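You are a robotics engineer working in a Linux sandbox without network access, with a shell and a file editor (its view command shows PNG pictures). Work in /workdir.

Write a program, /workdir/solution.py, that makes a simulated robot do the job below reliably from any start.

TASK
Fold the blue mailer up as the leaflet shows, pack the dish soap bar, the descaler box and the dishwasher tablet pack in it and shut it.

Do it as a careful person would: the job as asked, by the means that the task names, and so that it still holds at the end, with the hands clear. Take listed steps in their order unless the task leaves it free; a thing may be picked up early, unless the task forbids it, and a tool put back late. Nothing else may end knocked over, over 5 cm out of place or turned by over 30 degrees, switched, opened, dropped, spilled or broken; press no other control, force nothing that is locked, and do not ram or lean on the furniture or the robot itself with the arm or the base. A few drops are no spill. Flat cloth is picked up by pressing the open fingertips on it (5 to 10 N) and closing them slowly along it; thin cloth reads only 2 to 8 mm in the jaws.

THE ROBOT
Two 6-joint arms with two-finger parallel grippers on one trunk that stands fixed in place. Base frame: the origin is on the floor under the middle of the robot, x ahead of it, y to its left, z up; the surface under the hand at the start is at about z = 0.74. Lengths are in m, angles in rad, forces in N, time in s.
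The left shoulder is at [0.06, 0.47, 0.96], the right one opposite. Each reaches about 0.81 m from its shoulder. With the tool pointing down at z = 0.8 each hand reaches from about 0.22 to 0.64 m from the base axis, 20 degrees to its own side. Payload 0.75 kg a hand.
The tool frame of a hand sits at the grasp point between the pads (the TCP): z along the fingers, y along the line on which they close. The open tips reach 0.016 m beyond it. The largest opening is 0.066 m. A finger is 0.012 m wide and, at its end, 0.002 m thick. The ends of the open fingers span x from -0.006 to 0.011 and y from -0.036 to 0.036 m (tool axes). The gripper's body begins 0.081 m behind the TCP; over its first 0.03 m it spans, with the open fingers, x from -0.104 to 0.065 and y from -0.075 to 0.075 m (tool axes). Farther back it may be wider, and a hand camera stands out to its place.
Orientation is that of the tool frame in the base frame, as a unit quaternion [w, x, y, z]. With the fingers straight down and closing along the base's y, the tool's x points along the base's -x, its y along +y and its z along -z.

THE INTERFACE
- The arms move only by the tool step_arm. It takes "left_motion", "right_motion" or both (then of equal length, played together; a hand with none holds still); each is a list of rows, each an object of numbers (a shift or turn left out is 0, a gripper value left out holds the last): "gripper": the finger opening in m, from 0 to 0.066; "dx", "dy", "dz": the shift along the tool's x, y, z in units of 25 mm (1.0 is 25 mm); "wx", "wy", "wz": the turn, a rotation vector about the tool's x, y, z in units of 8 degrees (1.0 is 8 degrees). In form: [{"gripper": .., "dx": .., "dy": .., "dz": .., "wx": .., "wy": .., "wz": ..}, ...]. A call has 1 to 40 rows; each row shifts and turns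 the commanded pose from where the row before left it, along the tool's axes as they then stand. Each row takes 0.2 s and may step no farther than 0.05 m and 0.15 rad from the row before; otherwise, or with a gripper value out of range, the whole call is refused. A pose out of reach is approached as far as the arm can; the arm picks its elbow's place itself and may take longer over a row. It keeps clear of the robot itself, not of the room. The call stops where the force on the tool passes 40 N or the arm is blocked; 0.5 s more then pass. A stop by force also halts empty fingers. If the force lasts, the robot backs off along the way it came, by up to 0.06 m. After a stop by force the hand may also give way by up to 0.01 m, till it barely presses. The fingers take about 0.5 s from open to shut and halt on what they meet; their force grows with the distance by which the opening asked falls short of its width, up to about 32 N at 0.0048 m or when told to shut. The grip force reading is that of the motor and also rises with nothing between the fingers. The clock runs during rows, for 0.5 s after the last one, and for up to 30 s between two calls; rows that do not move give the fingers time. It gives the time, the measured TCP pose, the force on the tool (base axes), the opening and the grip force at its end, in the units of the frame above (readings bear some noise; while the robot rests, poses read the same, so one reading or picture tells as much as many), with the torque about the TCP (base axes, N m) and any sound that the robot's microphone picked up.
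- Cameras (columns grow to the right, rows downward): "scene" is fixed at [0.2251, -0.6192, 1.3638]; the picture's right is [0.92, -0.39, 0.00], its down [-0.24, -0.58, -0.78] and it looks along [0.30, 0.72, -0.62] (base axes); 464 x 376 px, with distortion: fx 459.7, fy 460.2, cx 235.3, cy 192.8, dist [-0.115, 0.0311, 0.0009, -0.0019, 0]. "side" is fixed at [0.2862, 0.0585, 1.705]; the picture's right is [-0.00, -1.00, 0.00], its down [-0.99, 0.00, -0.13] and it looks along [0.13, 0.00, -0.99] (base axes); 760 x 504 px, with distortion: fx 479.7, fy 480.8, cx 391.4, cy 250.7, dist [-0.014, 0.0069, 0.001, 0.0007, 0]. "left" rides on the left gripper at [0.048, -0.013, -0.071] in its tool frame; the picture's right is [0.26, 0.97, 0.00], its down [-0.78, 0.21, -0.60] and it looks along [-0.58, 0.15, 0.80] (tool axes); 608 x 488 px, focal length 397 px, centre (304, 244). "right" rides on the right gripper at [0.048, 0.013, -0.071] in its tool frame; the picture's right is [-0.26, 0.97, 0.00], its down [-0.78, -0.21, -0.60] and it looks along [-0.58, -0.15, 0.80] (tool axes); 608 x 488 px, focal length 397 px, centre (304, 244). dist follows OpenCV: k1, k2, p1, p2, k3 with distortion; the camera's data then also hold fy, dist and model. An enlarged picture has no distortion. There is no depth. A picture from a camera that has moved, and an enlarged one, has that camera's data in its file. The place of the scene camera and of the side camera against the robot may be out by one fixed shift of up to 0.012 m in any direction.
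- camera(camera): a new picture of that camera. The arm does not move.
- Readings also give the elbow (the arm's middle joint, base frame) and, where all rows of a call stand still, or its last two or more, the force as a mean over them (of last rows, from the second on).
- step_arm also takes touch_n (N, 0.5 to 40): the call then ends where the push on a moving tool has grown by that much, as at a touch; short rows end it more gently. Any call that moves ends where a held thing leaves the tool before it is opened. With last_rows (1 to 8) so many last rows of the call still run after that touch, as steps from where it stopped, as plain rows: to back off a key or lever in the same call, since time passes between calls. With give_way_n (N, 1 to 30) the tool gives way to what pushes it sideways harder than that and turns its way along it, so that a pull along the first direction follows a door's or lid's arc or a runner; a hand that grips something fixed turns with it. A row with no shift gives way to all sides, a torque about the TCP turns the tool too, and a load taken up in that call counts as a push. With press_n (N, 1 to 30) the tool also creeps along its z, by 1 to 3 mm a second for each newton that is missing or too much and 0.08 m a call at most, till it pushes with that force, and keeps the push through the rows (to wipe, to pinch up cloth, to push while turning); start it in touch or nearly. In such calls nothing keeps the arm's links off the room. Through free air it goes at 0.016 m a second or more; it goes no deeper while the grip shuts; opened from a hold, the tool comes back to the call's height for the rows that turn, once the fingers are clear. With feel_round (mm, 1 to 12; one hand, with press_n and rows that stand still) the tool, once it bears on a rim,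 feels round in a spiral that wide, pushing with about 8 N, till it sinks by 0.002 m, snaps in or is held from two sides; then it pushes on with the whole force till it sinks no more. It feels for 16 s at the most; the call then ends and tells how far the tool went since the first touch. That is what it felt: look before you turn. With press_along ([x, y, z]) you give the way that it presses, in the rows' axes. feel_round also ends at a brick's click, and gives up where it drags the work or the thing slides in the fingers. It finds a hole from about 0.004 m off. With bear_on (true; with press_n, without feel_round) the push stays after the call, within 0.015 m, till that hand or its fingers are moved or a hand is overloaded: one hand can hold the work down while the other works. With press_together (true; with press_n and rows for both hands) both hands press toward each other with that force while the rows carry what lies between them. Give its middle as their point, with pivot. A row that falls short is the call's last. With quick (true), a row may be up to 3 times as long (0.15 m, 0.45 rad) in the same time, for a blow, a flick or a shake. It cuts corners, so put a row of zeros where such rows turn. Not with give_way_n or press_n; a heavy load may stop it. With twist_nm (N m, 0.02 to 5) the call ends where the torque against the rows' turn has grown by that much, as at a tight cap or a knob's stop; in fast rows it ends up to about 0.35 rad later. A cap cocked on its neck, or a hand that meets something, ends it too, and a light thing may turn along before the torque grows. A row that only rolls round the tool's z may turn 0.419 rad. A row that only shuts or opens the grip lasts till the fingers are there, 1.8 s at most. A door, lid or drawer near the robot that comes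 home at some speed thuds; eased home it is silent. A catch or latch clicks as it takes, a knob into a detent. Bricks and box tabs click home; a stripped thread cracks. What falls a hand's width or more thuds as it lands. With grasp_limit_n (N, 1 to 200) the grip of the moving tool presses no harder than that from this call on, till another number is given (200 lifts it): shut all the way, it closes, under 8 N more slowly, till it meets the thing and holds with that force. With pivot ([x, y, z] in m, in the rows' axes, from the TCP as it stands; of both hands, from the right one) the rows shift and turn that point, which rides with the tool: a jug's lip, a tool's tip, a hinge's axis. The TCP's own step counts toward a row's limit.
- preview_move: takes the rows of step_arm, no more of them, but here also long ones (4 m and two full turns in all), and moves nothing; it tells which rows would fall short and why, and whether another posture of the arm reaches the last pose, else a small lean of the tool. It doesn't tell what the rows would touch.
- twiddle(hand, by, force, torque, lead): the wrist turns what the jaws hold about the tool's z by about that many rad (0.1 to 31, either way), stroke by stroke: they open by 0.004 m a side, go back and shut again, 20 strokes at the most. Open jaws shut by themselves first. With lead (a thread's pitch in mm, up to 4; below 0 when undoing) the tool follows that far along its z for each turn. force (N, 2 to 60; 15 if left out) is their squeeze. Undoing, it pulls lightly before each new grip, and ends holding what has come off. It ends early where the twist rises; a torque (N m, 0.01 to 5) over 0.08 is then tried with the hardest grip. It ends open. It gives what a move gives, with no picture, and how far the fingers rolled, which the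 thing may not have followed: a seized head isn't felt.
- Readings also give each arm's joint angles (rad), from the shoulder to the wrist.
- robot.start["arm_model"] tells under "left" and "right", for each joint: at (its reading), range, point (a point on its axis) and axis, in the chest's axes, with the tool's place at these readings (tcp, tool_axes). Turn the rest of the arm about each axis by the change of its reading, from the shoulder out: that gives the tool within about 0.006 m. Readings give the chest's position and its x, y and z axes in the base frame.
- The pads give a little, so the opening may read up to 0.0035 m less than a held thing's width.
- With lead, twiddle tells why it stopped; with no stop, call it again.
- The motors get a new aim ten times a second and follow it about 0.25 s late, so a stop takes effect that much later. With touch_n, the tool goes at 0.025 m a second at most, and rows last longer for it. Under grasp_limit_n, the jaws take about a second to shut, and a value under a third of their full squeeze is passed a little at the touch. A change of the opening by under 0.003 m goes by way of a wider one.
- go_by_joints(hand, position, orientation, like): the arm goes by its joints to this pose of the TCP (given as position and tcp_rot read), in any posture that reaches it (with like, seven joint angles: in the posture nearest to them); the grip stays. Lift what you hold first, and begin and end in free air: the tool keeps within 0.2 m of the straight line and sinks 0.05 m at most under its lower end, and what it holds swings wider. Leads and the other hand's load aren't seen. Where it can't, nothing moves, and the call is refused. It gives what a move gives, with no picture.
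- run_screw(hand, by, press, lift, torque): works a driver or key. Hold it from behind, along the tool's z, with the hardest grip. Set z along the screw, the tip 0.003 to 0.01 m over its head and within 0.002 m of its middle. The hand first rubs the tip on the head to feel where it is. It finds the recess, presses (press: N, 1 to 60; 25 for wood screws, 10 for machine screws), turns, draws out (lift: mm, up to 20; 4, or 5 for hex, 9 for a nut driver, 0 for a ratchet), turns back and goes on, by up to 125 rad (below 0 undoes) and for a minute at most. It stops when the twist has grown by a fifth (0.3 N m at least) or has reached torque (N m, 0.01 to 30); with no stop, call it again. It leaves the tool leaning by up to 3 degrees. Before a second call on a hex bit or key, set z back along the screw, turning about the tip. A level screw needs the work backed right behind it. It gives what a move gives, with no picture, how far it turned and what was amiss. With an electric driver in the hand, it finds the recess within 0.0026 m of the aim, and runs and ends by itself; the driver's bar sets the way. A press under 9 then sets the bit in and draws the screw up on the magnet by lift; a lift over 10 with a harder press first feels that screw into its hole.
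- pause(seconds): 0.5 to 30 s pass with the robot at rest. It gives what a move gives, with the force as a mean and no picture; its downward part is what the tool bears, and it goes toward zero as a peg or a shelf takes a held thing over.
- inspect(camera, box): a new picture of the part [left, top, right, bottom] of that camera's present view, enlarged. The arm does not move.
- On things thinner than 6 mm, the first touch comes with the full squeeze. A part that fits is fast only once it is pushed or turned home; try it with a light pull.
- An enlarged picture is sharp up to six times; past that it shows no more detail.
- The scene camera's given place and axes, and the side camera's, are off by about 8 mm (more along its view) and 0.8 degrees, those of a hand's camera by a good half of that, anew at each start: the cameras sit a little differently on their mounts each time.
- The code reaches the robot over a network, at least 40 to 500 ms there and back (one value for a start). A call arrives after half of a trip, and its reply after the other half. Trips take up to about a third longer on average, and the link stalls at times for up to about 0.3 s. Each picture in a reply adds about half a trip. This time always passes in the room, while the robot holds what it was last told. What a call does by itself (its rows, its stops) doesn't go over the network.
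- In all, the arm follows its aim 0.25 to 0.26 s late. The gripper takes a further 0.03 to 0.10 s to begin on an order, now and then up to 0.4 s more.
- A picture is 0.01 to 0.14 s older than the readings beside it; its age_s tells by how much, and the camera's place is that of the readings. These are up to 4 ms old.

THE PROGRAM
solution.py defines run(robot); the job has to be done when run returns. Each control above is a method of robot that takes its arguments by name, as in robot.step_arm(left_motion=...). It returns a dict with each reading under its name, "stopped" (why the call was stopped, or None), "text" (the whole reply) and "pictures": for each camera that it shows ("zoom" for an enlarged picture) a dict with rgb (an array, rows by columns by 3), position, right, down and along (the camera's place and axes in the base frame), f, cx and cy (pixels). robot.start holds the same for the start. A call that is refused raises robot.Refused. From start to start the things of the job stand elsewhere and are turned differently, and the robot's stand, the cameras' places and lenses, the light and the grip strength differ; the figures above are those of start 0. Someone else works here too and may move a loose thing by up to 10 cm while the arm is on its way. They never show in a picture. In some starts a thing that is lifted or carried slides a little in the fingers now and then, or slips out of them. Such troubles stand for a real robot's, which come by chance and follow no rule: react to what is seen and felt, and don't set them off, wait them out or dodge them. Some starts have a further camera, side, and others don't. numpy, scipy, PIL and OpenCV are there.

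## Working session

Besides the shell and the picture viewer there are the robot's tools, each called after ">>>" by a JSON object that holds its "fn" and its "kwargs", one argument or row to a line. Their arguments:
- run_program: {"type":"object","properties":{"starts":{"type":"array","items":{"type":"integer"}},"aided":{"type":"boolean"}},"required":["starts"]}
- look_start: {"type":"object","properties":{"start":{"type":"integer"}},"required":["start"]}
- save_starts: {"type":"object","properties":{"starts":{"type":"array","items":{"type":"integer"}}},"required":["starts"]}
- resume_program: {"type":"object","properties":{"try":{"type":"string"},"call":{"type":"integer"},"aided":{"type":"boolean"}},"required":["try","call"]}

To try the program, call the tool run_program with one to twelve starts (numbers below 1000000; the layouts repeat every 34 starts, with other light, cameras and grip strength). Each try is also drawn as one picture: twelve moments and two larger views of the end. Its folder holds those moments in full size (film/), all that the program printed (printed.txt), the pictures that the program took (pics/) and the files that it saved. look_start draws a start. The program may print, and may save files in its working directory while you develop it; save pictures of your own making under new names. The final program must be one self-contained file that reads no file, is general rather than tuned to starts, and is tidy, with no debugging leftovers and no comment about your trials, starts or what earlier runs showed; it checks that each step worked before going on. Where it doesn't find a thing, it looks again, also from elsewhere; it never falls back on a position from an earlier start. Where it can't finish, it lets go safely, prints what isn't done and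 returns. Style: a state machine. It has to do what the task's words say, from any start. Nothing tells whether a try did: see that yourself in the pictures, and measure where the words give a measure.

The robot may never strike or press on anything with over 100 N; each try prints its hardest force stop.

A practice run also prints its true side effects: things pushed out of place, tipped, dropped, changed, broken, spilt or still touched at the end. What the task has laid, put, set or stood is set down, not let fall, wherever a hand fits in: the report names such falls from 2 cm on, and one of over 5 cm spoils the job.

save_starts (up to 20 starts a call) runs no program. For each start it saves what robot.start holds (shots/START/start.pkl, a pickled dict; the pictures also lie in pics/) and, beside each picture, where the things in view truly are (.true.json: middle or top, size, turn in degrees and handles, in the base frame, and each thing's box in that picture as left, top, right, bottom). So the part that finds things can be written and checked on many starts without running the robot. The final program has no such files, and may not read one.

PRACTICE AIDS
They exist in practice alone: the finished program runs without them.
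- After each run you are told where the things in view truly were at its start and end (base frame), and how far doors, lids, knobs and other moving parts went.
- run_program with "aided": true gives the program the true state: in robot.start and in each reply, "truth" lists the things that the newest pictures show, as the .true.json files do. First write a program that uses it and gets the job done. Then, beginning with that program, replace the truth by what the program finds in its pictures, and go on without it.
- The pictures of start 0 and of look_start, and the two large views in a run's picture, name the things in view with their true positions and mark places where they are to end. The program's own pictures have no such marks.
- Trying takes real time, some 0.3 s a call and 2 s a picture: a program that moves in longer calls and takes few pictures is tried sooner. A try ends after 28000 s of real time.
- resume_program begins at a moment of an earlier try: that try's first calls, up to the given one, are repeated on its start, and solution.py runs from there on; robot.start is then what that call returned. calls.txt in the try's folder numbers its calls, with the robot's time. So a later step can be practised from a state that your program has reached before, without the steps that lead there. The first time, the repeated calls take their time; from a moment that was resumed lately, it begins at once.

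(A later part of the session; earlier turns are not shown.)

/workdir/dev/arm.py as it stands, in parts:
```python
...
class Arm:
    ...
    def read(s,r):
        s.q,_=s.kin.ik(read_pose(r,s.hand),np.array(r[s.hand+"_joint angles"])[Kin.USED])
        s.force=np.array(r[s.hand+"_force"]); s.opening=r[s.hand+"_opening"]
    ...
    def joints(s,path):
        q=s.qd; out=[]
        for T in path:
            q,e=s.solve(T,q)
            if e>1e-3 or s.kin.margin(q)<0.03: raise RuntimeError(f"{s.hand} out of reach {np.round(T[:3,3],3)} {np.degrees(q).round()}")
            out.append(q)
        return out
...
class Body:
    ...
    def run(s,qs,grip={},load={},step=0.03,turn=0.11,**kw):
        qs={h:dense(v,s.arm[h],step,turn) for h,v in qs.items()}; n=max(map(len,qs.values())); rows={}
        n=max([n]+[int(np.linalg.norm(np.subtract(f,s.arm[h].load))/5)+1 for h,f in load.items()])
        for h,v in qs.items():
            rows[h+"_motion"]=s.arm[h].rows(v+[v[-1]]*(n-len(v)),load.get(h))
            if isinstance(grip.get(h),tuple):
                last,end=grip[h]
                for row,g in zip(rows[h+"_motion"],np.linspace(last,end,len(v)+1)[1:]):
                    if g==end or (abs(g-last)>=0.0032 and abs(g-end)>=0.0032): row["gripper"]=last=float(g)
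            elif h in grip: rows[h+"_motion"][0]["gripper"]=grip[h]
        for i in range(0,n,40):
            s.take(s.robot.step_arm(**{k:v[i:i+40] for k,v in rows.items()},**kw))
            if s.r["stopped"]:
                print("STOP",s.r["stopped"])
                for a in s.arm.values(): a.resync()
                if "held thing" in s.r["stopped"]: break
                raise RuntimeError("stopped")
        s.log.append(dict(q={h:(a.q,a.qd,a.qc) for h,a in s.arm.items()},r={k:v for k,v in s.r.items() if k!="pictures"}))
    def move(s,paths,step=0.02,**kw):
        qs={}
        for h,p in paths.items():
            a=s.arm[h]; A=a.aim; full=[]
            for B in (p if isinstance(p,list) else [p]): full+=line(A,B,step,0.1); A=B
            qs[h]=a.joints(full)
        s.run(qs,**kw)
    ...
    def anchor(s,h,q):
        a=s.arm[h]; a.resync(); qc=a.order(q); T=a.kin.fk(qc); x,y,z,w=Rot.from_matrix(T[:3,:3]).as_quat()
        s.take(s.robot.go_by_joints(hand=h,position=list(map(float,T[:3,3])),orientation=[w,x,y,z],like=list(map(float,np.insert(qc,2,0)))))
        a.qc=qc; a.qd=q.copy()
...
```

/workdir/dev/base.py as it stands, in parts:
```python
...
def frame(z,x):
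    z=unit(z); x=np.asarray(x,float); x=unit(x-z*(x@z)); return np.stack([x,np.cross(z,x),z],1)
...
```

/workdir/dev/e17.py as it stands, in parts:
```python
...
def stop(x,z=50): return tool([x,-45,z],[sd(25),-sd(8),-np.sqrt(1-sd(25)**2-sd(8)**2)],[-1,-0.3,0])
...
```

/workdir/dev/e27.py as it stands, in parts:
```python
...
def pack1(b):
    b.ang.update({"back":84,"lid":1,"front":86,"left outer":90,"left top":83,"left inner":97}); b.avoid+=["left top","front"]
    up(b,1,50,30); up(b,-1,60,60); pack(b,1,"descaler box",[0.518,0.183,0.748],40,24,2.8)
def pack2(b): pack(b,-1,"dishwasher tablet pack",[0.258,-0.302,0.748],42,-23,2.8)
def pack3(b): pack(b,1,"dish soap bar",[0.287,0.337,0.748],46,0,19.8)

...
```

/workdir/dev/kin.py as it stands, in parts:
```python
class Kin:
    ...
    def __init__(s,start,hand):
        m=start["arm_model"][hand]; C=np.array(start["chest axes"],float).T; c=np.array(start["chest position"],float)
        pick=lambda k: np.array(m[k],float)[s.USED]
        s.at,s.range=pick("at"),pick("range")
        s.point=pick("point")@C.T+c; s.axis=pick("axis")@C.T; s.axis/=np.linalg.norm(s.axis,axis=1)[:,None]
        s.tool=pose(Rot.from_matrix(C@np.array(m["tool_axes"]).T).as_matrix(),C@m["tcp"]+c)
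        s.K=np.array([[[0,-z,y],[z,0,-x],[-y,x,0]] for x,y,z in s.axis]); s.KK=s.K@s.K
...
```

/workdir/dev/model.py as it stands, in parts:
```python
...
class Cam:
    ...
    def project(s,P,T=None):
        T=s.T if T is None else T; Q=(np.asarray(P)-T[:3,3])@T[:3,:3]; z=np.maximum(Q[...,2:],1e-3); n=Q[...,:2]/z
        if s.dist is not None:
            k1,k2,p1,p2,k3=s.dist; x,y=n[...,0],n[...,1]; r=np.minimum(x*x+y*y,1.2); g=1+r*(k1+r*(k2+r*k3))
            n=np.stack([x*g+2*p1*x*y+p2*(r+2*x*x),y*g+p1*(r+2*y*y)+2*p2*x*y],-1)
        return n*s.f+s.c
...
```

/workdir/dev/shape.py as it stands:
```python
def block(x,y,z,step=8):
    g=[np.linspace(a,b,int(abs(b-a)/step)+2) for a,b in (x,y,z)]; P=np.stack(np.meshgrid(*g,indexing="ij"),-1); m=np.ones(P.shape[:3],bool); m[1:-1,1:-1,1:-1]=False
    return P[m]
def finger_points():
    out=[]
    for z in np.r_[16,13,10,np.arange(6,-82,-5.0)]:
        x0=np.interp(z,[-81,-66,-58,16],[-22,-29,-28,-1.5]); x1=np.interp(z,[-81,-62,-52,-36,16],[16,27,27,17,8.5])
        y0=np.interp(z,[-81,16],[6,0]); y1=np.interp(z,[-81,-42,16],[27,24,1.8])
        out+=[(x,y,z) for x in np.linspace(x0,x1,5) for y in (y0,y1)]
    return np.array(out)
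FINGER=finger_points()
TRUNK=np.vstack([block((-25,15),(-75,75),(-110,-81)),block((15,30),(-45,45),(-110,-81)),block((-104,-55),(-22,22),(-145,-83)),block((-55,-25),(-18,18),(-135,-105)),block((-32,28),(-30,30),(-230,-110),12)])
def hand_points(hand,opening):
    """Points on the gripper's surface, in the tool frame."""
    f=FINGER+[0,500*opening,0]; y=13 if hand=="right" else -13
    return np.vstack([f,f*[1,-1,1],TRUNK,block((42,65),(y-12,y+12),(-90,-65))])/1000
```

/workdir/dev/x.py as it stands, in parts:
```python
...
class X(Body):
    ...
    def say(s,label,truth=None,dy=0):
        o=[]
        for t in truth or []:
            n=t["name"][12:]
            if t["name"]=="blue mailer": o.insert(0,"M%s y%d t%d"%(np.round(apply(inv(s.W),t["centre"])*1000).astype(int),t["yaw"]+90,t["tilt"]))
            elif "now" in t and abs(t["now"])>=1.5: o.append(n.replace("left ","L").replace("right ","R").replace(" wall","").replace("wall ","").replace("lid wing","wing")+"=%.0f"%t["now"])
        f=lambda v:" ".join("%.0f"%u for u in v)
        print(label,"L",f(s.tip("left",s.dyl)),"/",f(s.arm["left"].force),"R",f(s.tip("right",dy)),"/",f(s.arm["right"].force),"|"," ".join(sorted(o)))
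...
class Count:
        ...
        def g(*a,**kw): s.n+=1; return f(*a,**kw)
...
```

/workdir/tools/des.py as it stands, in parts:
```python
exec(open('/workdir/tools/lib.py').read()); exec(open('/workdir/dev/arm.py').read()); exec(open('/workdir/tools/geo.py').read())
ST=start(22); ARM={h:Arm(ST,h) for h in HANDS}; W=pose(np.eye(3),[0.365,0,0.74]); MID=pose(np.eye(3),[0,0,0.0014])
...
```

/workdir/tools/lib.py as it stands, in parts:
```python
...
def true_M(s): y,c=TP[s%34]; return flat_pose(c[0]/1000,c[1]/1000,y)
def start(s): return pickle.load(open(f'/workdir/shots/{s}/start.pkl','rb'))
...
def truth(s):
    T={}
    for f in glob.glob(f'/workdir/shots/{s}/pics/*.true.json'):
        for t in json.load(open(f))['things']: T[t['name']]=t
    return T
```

View /workdir/tmp/a.png

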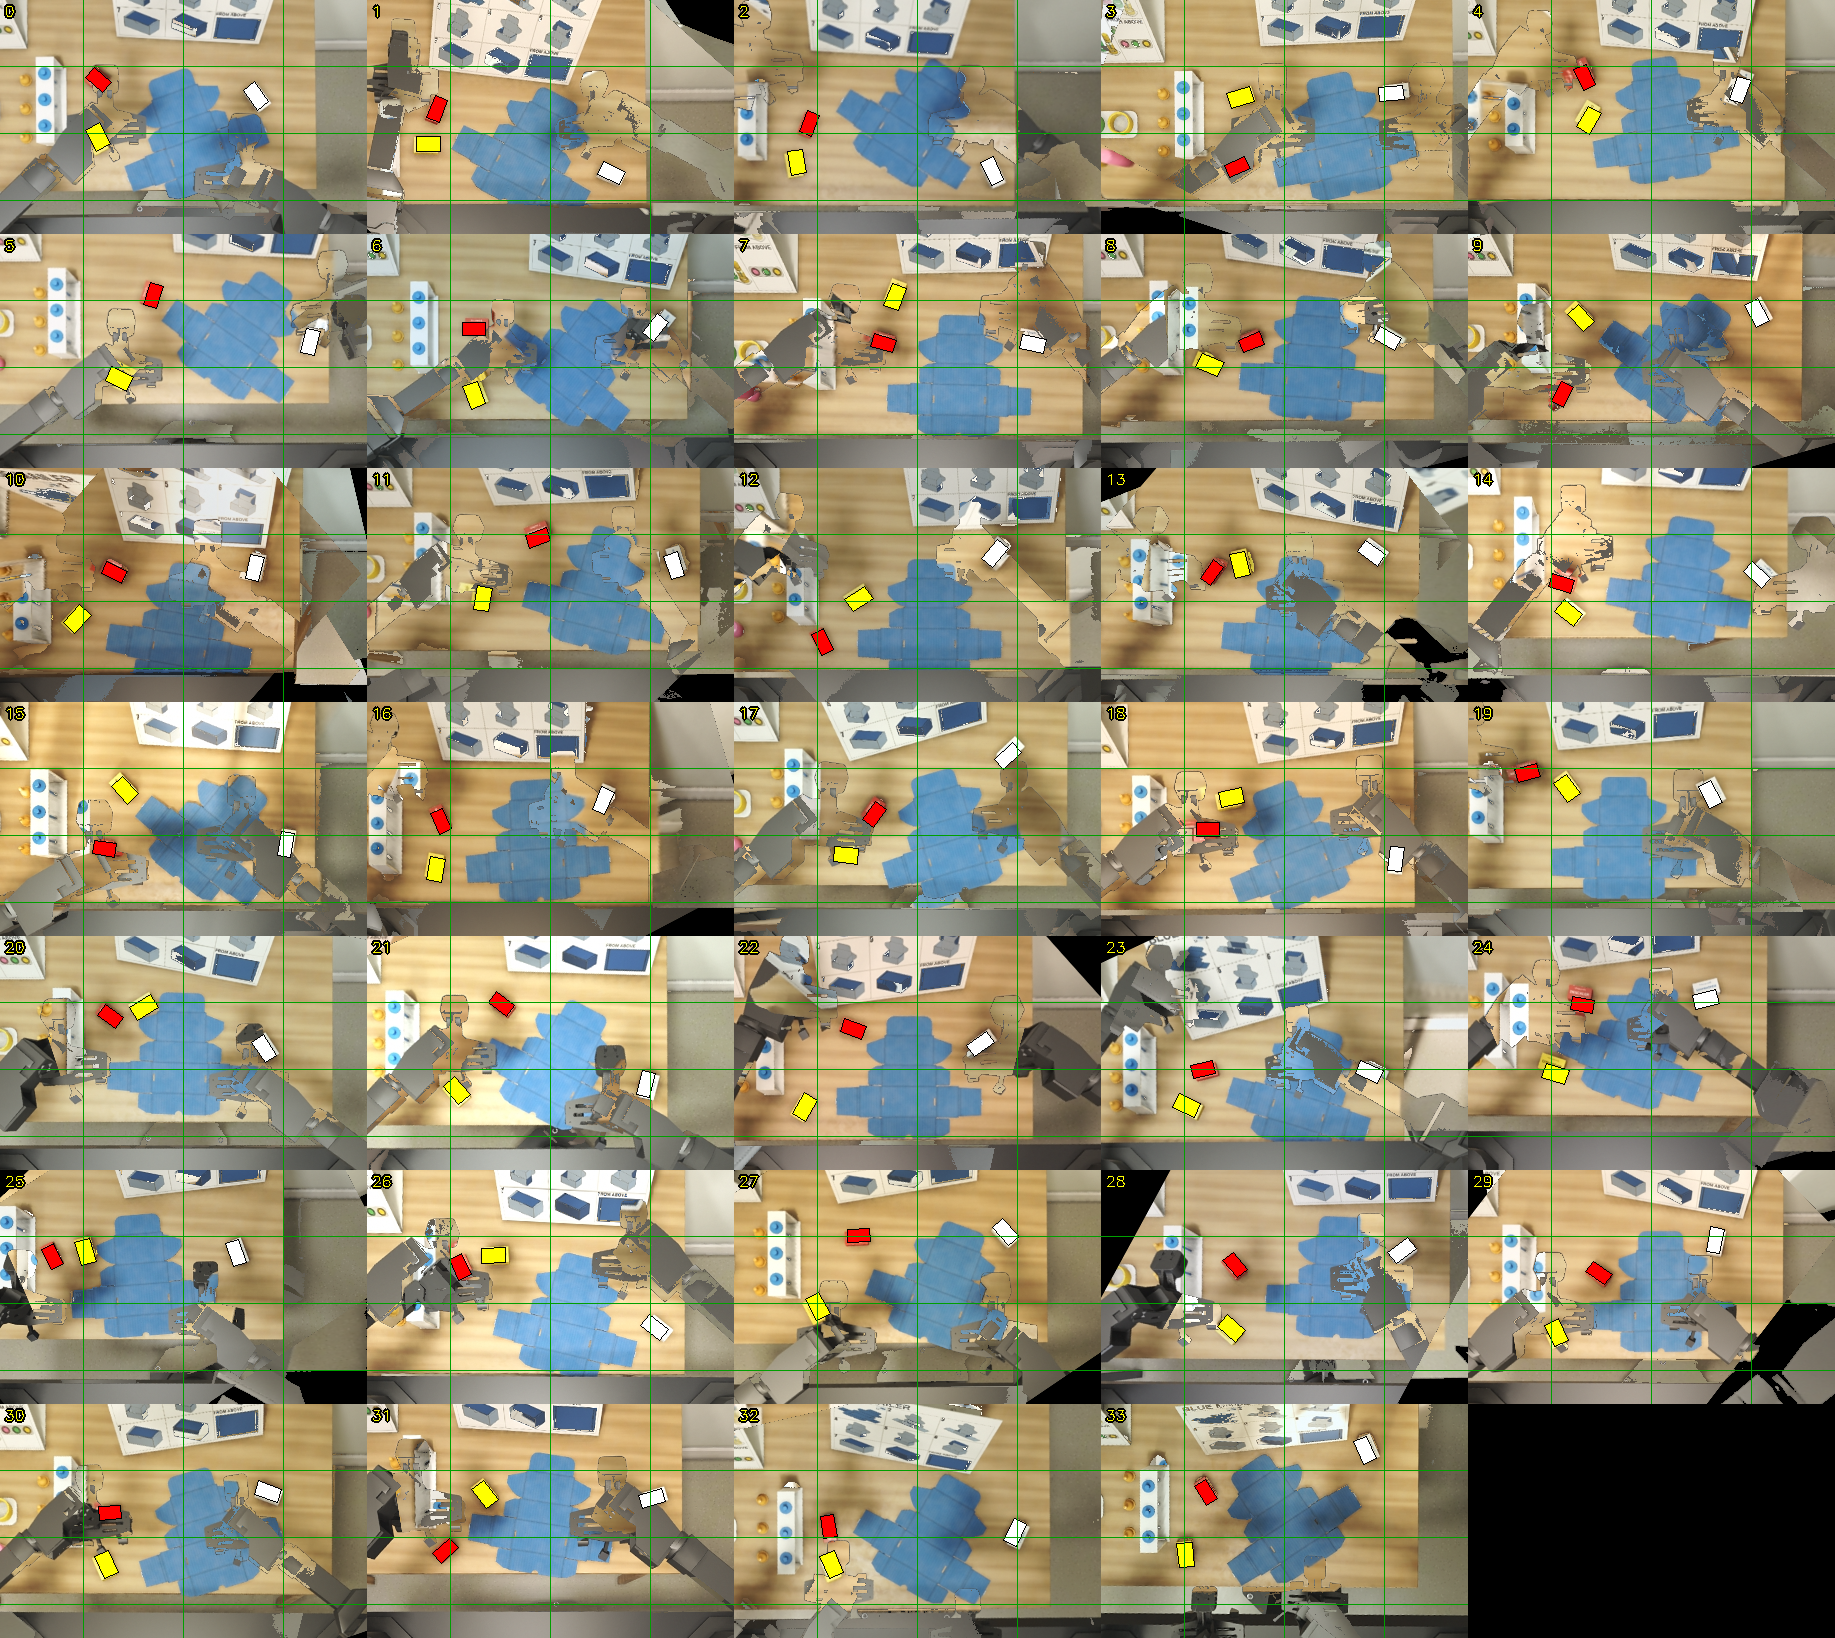

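```bash
cd /workdir
python3 - <<'E'
exec(open('/workdir/tools/lib.py').read())
np.set_printoptions(precision=2)
S=list(range(34))+list(range(1020,1040))
print(set(tuple(truth(s)['blue mailer']['foot_top_z']) for s in S), set(tuple(truth(s)[n]['size']) for s in S for n in ('dish soap bar','descaler box','dishwasher tablet pack') if n in truth(s)))
print(np.ptp([start(s)['chest position'] for s in S],axis=0)*1000)
for c in ('scene','side','left'): print(c,set(start(s)['pictures'][c]['rgb'].shape for s in S) if c=='left' else '',np.percentile([start(s)['pictures'][c]['f'] for s in S],[0,50,100]))
print(np.array([start(s)['pictures']['scene']['position'] for s in S]).round(1).tolist()[:30])
im=np.full((900,900,3),40,'u1')
def ch(c): c=c.astype(float)+8; return np.log(c[...,1]/c[...,0]),np.log(c[...,2]/c[...,0])
D={}
for s in S:
    st=start(s); T=truth(s); M=true_M(s)
    for c in ('scene','side','left','right'):
        cam=Cam(st['pictures'][c]); I=cam.rgb; g,b=ch(I); warm=(b<-0.15)&(I[...,0]>110)&(g>-0.5)
        if warm.mean()<0.05: continue
        ref=np.array([np.median(g[warm]),np.median(b[warm])]); v=np.median(I[warm].sum(1))
        D.setdefault('ref',[]).append([*ref,v/3])
        def put(name,m,col):
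            if m.sum()<20: return
            p=np.array([np.median(g[m]),np.median(b[m])])-ref; D.setdefault(name,[]).append([*p,np.median(I[m].sum(1))/v]); cv2.circle(im,(int(450+p[0]*250),int(500-p[1]*250)),2,col,-1)
        put('blue',b-ref[1]>1.0,(255,128,0)); put('robot',(I.max(2)<70)&(b<0.4),(128,128,128)); put('white',(I.min(2)>170)&(b>ref[1]+0.3),(255,255,255))
        for n,col in (('dish soap bar',(0,255,255)),('descaler box',(0,0,255)),('dishwasher tablet pack',(0,255,0))):
            tt=[t for t in json.load(open(f'shots/{s}/pics/000_{c}.true.json'))['things'] if t['name']==n]
            if tt and c in('scene','side'):
                u=cam.project(np.array(tt[0]['centre'])+[0,0,0.008]); m=np.zeros(g.shape,'u1'); cv2.circle(m,tuple(np.int32(u)),6,1,-1); put(n,m>0,col)
        e=np.c_[g[warm],b[warm]]-ref; D.setdefault('spread',[]).append(np.percentile(e[:,1],[2,16,84,98]))
for n,v in D.items(): print(n,len(v)); print(np.percentile(v,[0,5,50,95,100],axis=0).T)
cv2.imwrite('tmp/a.png',im)
E
```

```text
{(0.74, 0.743)} {(0.074, 0.042, 0.017), (0.072, 0.046, 0.018), (0.068, 0.04, 0.017)}
[0.6 0.5 0.5]
scene  [337.8 412.  459.7]
side  [363.2  560.75 681.5 ]
left {(488, 608, 3)} [396.8 396.8 396.8]
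[[0.2, -0.6, 1.4], [0.7, 0.5, 1.5], [0.6, -0.7, 1.9], [0.1, -0.7, 1.3], [0.4, -0.6, 1.5], [0.2, 0.6, 1.3], [-0.4, -0.6, 2.2], [0.2, -0.8, 1.4], [0.4, 0.6, 1.5], [0.3, -0.6, 1.5], [0.7, -0.5, 1.4], [0.2, -0.7, 1.4], [-0.1, 0.4, 1.6], [0.5, 0.9, 1.7], [0.8, -0.4, 1.6], [0.2, 0.6, 1.3], [0.0, 0.7, 1.3], [-0.2, 0.4, 1.4], [0.3, -0.7, 1.4], [0.6, -0.4, 1.5], [0.2, 0.6, 1.3], [-0.0, 1.1, 2.0], [0.2, -0.6, 1.4], [-0.0, 0.3, 1.6], [0.2, 0.6, 1.5], [0.2, 0.7, 1.5], [-0.2, 0.5, 1.8], [0.3, -0.6, 1.4], [0.7, 0.3, 1.6], [0.3, 0.6, 1.6]]
ref 216
[[ -0.27  -0.2   -0.14  -0.09  -0.06]
 [ -0.79  -0.6   -0.44  -0.33  -0.23]
 [116.   134.83 158.   189.67 201.33]]
blue 211
[[0.42 0.49 0.52 0.64 0.83]
 [1.01 1.02 1.07 1.22 1.51]
 [0.58 0.67 0.87 0.96 1.07]]
robot 216
[[-0.    0.05  0.11  0.14  0.16]
 [ 0.03  0.19  0.35  0.47  0.56]
 [ 0.22  0.23  0.28  0.35  0.39]]
white 215
[[0.06 0.1  0.13 0.17 0.25]
 [0.31 0.32 0.38 0.5  0.68]
 [1.16 1.26 1.41 1.66 1.98]]
dish soap bar 108
[[-0.12 -0.05  0.06  0.11  0.14]
 [-0.95 -0.76 -0.36  0.28  0.4 ]
 [ 0.28  0.57  1.2   1.39  1.6 ]]
descaler box 108
[[-0.73 -0.65 -0.36  0.1   0.13]
 [-0.74 -0.62 -0.25  0.32  0.36]
 [ 0.23  0.34  0.9   1.09  1.36]]
dishwasher tablet pack 108
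[[-0.09  0.04  0.13  0.16  0.19]
 [-0.22  0.12  0.38  0.49  0.52]
 [ 0.27  0.49  1.39  1.64  1.75]]
spread 216
[[-0.71 -0.54 -0.27 -0.16 -0.1 ]
 [-0.46 -0.28 -0.11 -0.07 -0.06]
 [ 0.05  0.06  0.16  0.35  0.57]
 [ 0.07  0.14  0.26  0.44  0.62]]
```

```bash
mkdir -p /workdir/dev/final; cd /workdir/dev/final; cat > 10_geometry.py <<'E'
"""Fold the blue mailer, pack the soap, the descaler and the tablet pack in it, and shut it.

Lengths are in mm, with z counted from the table top. Angles are in degrees, joint angles in radians.
The mailer's frame lies under the middle of its base, with x toward the lid and y to the left.
A side is +1 (left) or -1 (right); an end is +1 (back) or -1 (front).
"""
import itertools

import cv2
import numpy as np
from scipy import ndimage
from scipy.optimize import least_squares
from scipy.spatial import cKDTree
from scipy.spatial.transform import Rotation

LEFT, RIGHT = 1, -1
BACK, FRONT = 1, -1
SIDES = {LEFT: "left", RIGHT: "right"}
ENDS = {BACK: "back", FRONT: "front"}
X, Y, Z = np.eye(3)
TABLE_TOP = np.array([0, 0, 0.74])


class Trouble(Exception):
    """A step could not be done as planned."""


# ---------------------------------------------------------------- geometry

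def sin(degrees):
    return np.sin(np.radians(degrees))


def cos(degrees):
    return np.cos(np.radians(degrees))


def unit(v):
    return np.asarray(v, float) / np.linalg.norm(v)


def in_mm(point):
    return (np.asarray(point, float) - TABLE_TOP) * 1000


def rotation(vector):
    return cv2.Rodrigues(np.asarray(vector, float))[0]


def rotation_vector(matrix):
    return Rotation.from_matrix(matrix).as_rotvec()


def pose(axes, origin):
    T = np.eye(4)
    T[:3, :3], T[:3, 3] = axes, origin
    return T


def shift(x=0, y=0, z=0):
    return pose(np.eye(3), [x, y, z])


def turn(axis, degrees, about=(0, 0, 0)):
    axes = rotation(np.radians(degrees) * np.asarray(axis))
    return pose(axes, about - axes @ about)


def on_table(x, y, yaw=0):
    return shift(x, y) @ turn(Z, yaw)


def place_of(T):
    """x, y and yaw of a pose."""
    return np.array([T[0, 3], T[1, 3], np.degrees(np.arctan2(T[1, 0], T[0, 0]))])


def inverse(T):
    return pose(T[:3, :3].T, -T[:3, :3].T @ T[:3, 3])


def apply(T, points):
    return np.asarray(points) @ T[:3, :3].T + T[:3, 3]


def axes_from(z, x):
    z = unit(z)
    x = unit(x - z * np.dot(x, z))
    return np.stack([x, np.cross(z, x), z], 1)


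def difference(A, B):
    """The shift and the rotation vector that lead from A to B, in the common frame."""
    return np.r_[B[:3, 3] - A[:3, 3], rotation_vector(B[:3, :3] @ A[:3, :3].T)]


def displaced(T, step):
    return pose(rotation(step[3:]) @ T[:3, :3], T[:3, 3] + step[:3])


def line(A, B, pace, swing=0.1):
    """Poses from A (left out) to B, no more than pace mm and swing rad apart."""
    step = difference(A, B)
    n = int(np.ceil(max(np.linalg.norm(step[:3]) / pace, np.linalg.norm(step[3:]) / swing, 1)))
    return [displaced(A, step * (i + 1) / n) for i in range(n)]


def grid(*axes):
    return np.stack(np.meshgrid(*axes, indexing="ij"), -1).astype(float)


def block(x, y, z, spacing=10):
    """Points on the surface of a box."""
    points = grid(*[np.linspace(a, b, int((b - a) / spacing) + 2) for a, b in (x, y, z)])
    surface = np.ones(points.shape[:3], bool)
    surface[1:-1, 1:-1, 1:-1] = False
    return points[surface]


E
cat > 20_arm.py <<'E'
# ---------------------------------------------------------------- the arms

FINGERTIP = np.array([3.5, 0, 16])
OPEN = 66


def finger_points():
    points = []
    for z in np.r_[16, 12, np.arange(6, -82, -7.0)]:
        xs = np.interp(z, [-66, -58, 16], [-29, -28, -1.5]), np.interp(z, [-81, -62, -52, -36, 16], [16, 27, 27, 17, 8.5])
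        ys = np.interp(z, [-81, 16], [6, 0]), np.interp(z, [-81, -42, 16], [27, 24, 1.8])
        points += [(x, y, z) for x in np.linspace(*xs, 3) for y in ys]
    return np.array(points)


FINGER = finger_points()
GRIPPER_BODY = np.vstack([block((-25, 15), (-75, 75), (-110, -81), 14), block((15, 30), (-45, 45), (-110, -81), 20),
                          block((-104, -55), (-22, 22), (-145, -83), 16), block((-32, 28), (-30, 30), (-230, -110), 22)])


def hand_points(side, opening):
    """Points on the surface of a gripper, in its tool frame."""
    finger = FINGER + opening / 2 * Y
    camera = block((42, 65), (-12, 12), (-90, -65), 13) - side * 13 * Y
    return np.vstack([finger, finger * [1, -1, 1], GRIPPER_BODY, camera])


class Arm:
    """One arm: its kinematics, where it truly is, and the orders that make its soft joints follow an aim."""

    JOINTS = [0, 1, 3, 4, 5, 6]
    FRICTION_LAG = np.radians([0.25, 0.27, 0.24, 0.12, 0.15, 0.3])
    SAG = np.radians([0, 1.0, 0.98, 3.5, 0.7, 0])
    STIFFNESS = np.array([45, 265, 227, 12, 60, 12.0])
    PER_METRE = np.array([1e-3, 1e-3, 1e-3, 1, 1, 1])

    def __init__(self, start, side):
        self.side, self.name = side, SIDES[side]
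        model = start["arm_model"][self.name]
        chest = pose(np.array(start["chest axes"], float).T, in_mm(start["chest position"]))
        self.rest, self.limits, points, axes = (np.array(model[key], float)[self.JOINTS]
                                                for key in ("at", "range", "point", "axis"))
        self.points = apply(chest, 1000 * points)
        self.axes = np.array([unit(chest[:3, :3] @ axis) for axis in axes])
        self.tool = pose(Rotation.from_matrix(chest[:3, :3] @ np.array(model["tool_axes"]).T).as_matrix(),
                         apply(chest, 1000 * np.array(model["tcp"])))
        self.cross = np.array([np.cross(np.eye(3), axis) for axis in self.axes])
        self.offsets = np.zeros(6)
        self.read(start)
        self.grip = self.opening
        self.camera = inverse(self.read_pose) @ camera_pose(start["pictures"][self.name])
        self.held = np.zeros((0, 3))
        self.forget_orders()

    def read(self, reply):
        w, x, y, z = reply[self.name + "_tcp_rot"]
        self.read_pose = pose(Rotation.from_quat([x, y, z, w]).as_matrix(), in_mm(reply[self.name + "_position"]))
        self.joints, _ = self.solve(self.read_pose, np.array(reply[self.name + "_joint angles"])[self.JOINTS])
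        self.opening = 1000 * reply[self.name + "_opening"]

    def forget_orders(self):
        """Take the place where the arm is as its aim, as the robot does after a stop."""
        self.goal = self.joints.copy()
        self.drift, self.trim, self.load = np.zeros(6), np.zeros(6), np.zeros(3)
        self.order = self.order_for(self.goal)
        self.anchored = False

    def chain(self, q):
        """The tool's pose, and each joint's point and axis."""
        angle = (q - self.rest)[:, None, None]
        turns = np.eye(3) + np.sin(angle) * self.cross + (1 - np.cos(angle)) * self.cross @ self.cross
        R, p, points, axes = np.eye(3), np.zeros(3), [], []
        for joint, point, axis in zip(turns, self.points, self.axes):
            points.append(R @ point + p)
            axes.append(R @ axis)
            R, p = R @ joint, p + R @ (point - joint @ point)
        return pose(R, p) @ self.tool, np.array(points), np.array(axes)

    def solve(self, target, q):
        for _ in range(25):
            T, points, axes = self.chain(q)
            error = difference(T, target) * self.PER_METRE
            if np.abs(error).max() < 2e-5:
                break
            J = np.hstack([np.cross(axes, T[:3, 3] - points), axes]).T * self.PER_METRE[:, None]
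            step = np.linalg.solve(J.T @ J + 1e-5 * np.eye(6), J.T @ error)
            q = q + step * min(1, 0.4 / np.abs(step).max())
        return q, np.abs(error).max() < 1e-3

    def pose_at(self, q):
        return self.chain(q + self.offsets)[0]

    @property
    def pose(self):
        return self.pose_at(self.joints)

    @property
    def aim(self):
        return self.pose_at(self.goal)

    def allows(self, q):
        return bool((q > self.limits[:, 0] + 0.03).all() and (q < self.limits[:, 1] - 0.03).all())

    def posture(self, target):
        """Joint readings that put the tool at target with the wrist bent its usual way, or None."""
        if np.linalg.norm(apply(target, -200 * Z) - self.points[1]) > 615:
            return None
        for roll, spin in ((0, 0), (1.3, -2), (-1.3, 2)):
            q, found = self.solve(target, np.array([0.9, 0.4, 1.8, roll, 0.9, spin]))
            if q[4] < 0:
                q, found = self.solve(target, q + [0, 0, 0, np.pi, -2 * q[4], np.pi])
            q = (q - self.offsets + np.pi) % (2 * np.pi) - np.pi
            if found and self.allows(q):
                return q
        return None

    def trace(self, poses):
        """Joint readings along poses that follow on from the present aim."""
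        q, path = self.goal + self.offsets, []
        for T in poses:
            q, found = self.solve(T, q)
            if not (found and self.allows(q - self.offsets)):
                raise Trouble(f"the {self.name} arm cannot reach {np.round(T[:3, 3])}")
            path.append(q - self.offsets)
        return path

    def order_for(self, q):
        """The joint angles to ask for so that the arm rests at q, bearing its weight and pushing with its load."""
        T, points, axes = self.chain(q)
        levers = [np.cross(axes, p - points) / 1000 for p in (points[2], points[4], apply(T, [-50, 0, -120]), T[:3, 3])]
        index = np.arange(6)
        sag = self.SAG * (0.6 * levers[0][:, 2] * (index < 2) + 1.12 * levers[1][:, 2] * (index < 3) + levers[2][:, 2])
        lag = self.FRICTION_LAG + 0.41 * np.abs(sag) * (index < 3)
        return q + sag + levers[3] @ self.load / self.STIFFNESS + self.drift * lag + self.trim

    def subdivided(self, path, pace, swing):
        """The joint path with points put in, so that the tool steps no more than pace mm and swing rad."""
        points, a = [], self.goal
        for b in path:
            n = max(1, int(np.ceil(np.abs(b - a).max() / 0.22)))
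            while True:
                part = np.linspace(a, b, n + 1)
                poses = [self.pose_at(q) for q in part]
                steps = np.array([difference(A, B) for A, B in zip(poses, poses[1:])])
                excess = max(np.linalg.norm(steps[:, :3], axis=1).max() / pace,
                             np.linalg.norm(steps[:, 3:], axis=1).max() / swing)
                if excess <= 1.02:
                    break
                n = max(n + 1, int(n * excess))
            points += list(part[1:])
            a = b
        return points

    def rows(self, path, load):
        """Rows for step_arm along a joint path, over which the push changes evenly to load (N, base axes)."""
        rows, before = [], self.chain(self.order)[0]
        for q, push in zip(path, np.linspace(self.load, load, len(path) + 1)[1:]):
            self.drift = np.clip(self.drift + (q - self.goal) / 0.002, -1, 1)
            self.goal, self.load = q, push
            self.order = self.order_for(q)
            after = self.chain(self.order)[0]
            step = inverse(before) @ after
            values = np.r_[step[:3, 3] / 25, np.degrees(rotation_vector(step[:3, :3])) / 8]
            rows.append(dict(zip(("dx", "dy", "dz", "wx", "wy", "wz"), values.tolist())))
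            before = after
        return rows

    def learn(self):
        """Take up half of the error that is left after a free move."""
        self.trim = self.trim + np.where(np.abs(self.drift) > 0.9, 0.5 * (self.goal - self.joints), 0)

    def shape(self, q, opening=None):
        """Points on the gripper, on what it holds and on the forearm."""
        T, points, axes = self.chain(q + self.offsets)
        hand = np.vstack([hand_points(self.side, self.grip if opening is None else opening), self.held])
        across = axes_from(axes[3], axes[4])
        ring = 35 * np.array([[cos(a), sin(a), 0] for a in range(0, 360, 45)]) @ across.T
        spine = points[4] - np.arange(0, 300, 30)[:, None] * across[:, 2] * np.sign(across[:, 2] @ (points[4] - points[2]))
        return np.vstack([apply(T, hand), (spine[:, None] + ring).reshape(-1, 3)])


E
python3 - <<'E'
import pickle,numpy as np
np.set_printoptions(precision=3,suppress=True)
st=pickle.load(open('/workdir/shots/22/start.pkl','rb'))
for k,v in st['arm_model']['left'].items(): print(k,np.array(v))
print({k:(v if k!='rgb' else v.shape) for k,v in st['pictures']['scene'].items()}); print({k:(v if k!='rgb' else v.shape) for k,v in st['pictures']['left'].items()})
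print(np.cross(np.eye(3),[1,2,3]))
L=[l for l in pickle.load(open('/workdir/runs/062_start22/log.pkl','rb')) if 'pic' in l]; print({k:(v if k!='rgb' else v.shape) for k,v in L[-1]['pic'].items()})
E
```

```text
at [0.448 0.222 0.    1.447 0.001 1.493 0.445]
range [[-3.054  3.054]
 [-1.815  1.222]
 [ 0.     0.   ]
 [ 0.035  3.107]
 [-3.054  3.054]
 [-1.833  2.199]
 [-3.054  3.054]]
point [[ 0.06   0.47  -0.048]
 [ 0.06   0.47   0.   ]
 [ 0.06   0.47   0.   ]
 [ 0.172  0.416  0.28 ]
 [ 0.351  0.33   0.26 ]
 [ 0.441  0.287  0.25 ]
 [ 0.439  0.288  0.145]]
axis [[ 0.     0.    -1.   ]
 [ 0.433  0.901  0.   ]
 [ 0.     0.     0.   ]
 [ 0.433  0.901  0.   ]
 [-0.897  0.431  0.099]
 [ 0.433  0.901 -0.001]
 [ 0.019 -0.009  1.   ]]
slides [False False False False False False False]
tcp [0.437 0.289 0.05 ]
tool_axes [[-1.     0.002  0.019]
 [ 0.002  1.     0.009]
 [-0.019  0.009 -1.   ]]
{'position': array([ 0.203, -0.578,  1.392]), 'right': array([ 0.973, -0.23 ,  0.   ]), 'down': array([-0.144, -0.61 , -0.779]), 'along': array([ 0.179,  0.759, -0.626]), 'f': 412.1, 'cx': 235.3, 'cy': 192.8, 'fy': 412.5, 'dist': array([-0.115,  0.031,  0.001, -0.002,  0.   ]), 'model': 'radial', 'age_s': 0.024, 'rgb': (376, 464, 3)}
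{'position': array([0.391, 0.276, 1.081]), 'right': array([-0.254,  0.967,  0.014]), 'down': array([0.788, 0.198, 0.583]), 'along': array([ 0.561,  0.159, -0.812]), 'f': 396.8, 'cx': 304.0, 'cy': 244.0, 'age_s': 0.025, 'rgb': (488, 608, 3)}
[[ 0. -3.  2.]
 [ 3.  0. -1.]
 [-2.  1.  0.]]
{'position': array([ 0.203, -0.578,  1.392]), 'right': array([ 0.973, -0.23 ,  0.   ]), 'down': array([-0.144, -0.61 , -0.779]), 'along': array([ 0.179,  0.759, -0.626]), 'f': 1341.9, 'cx': 174.5, 'cy': 49.4, 'age_s': 0.02, 'rgb': (380, 464, 3)}
```

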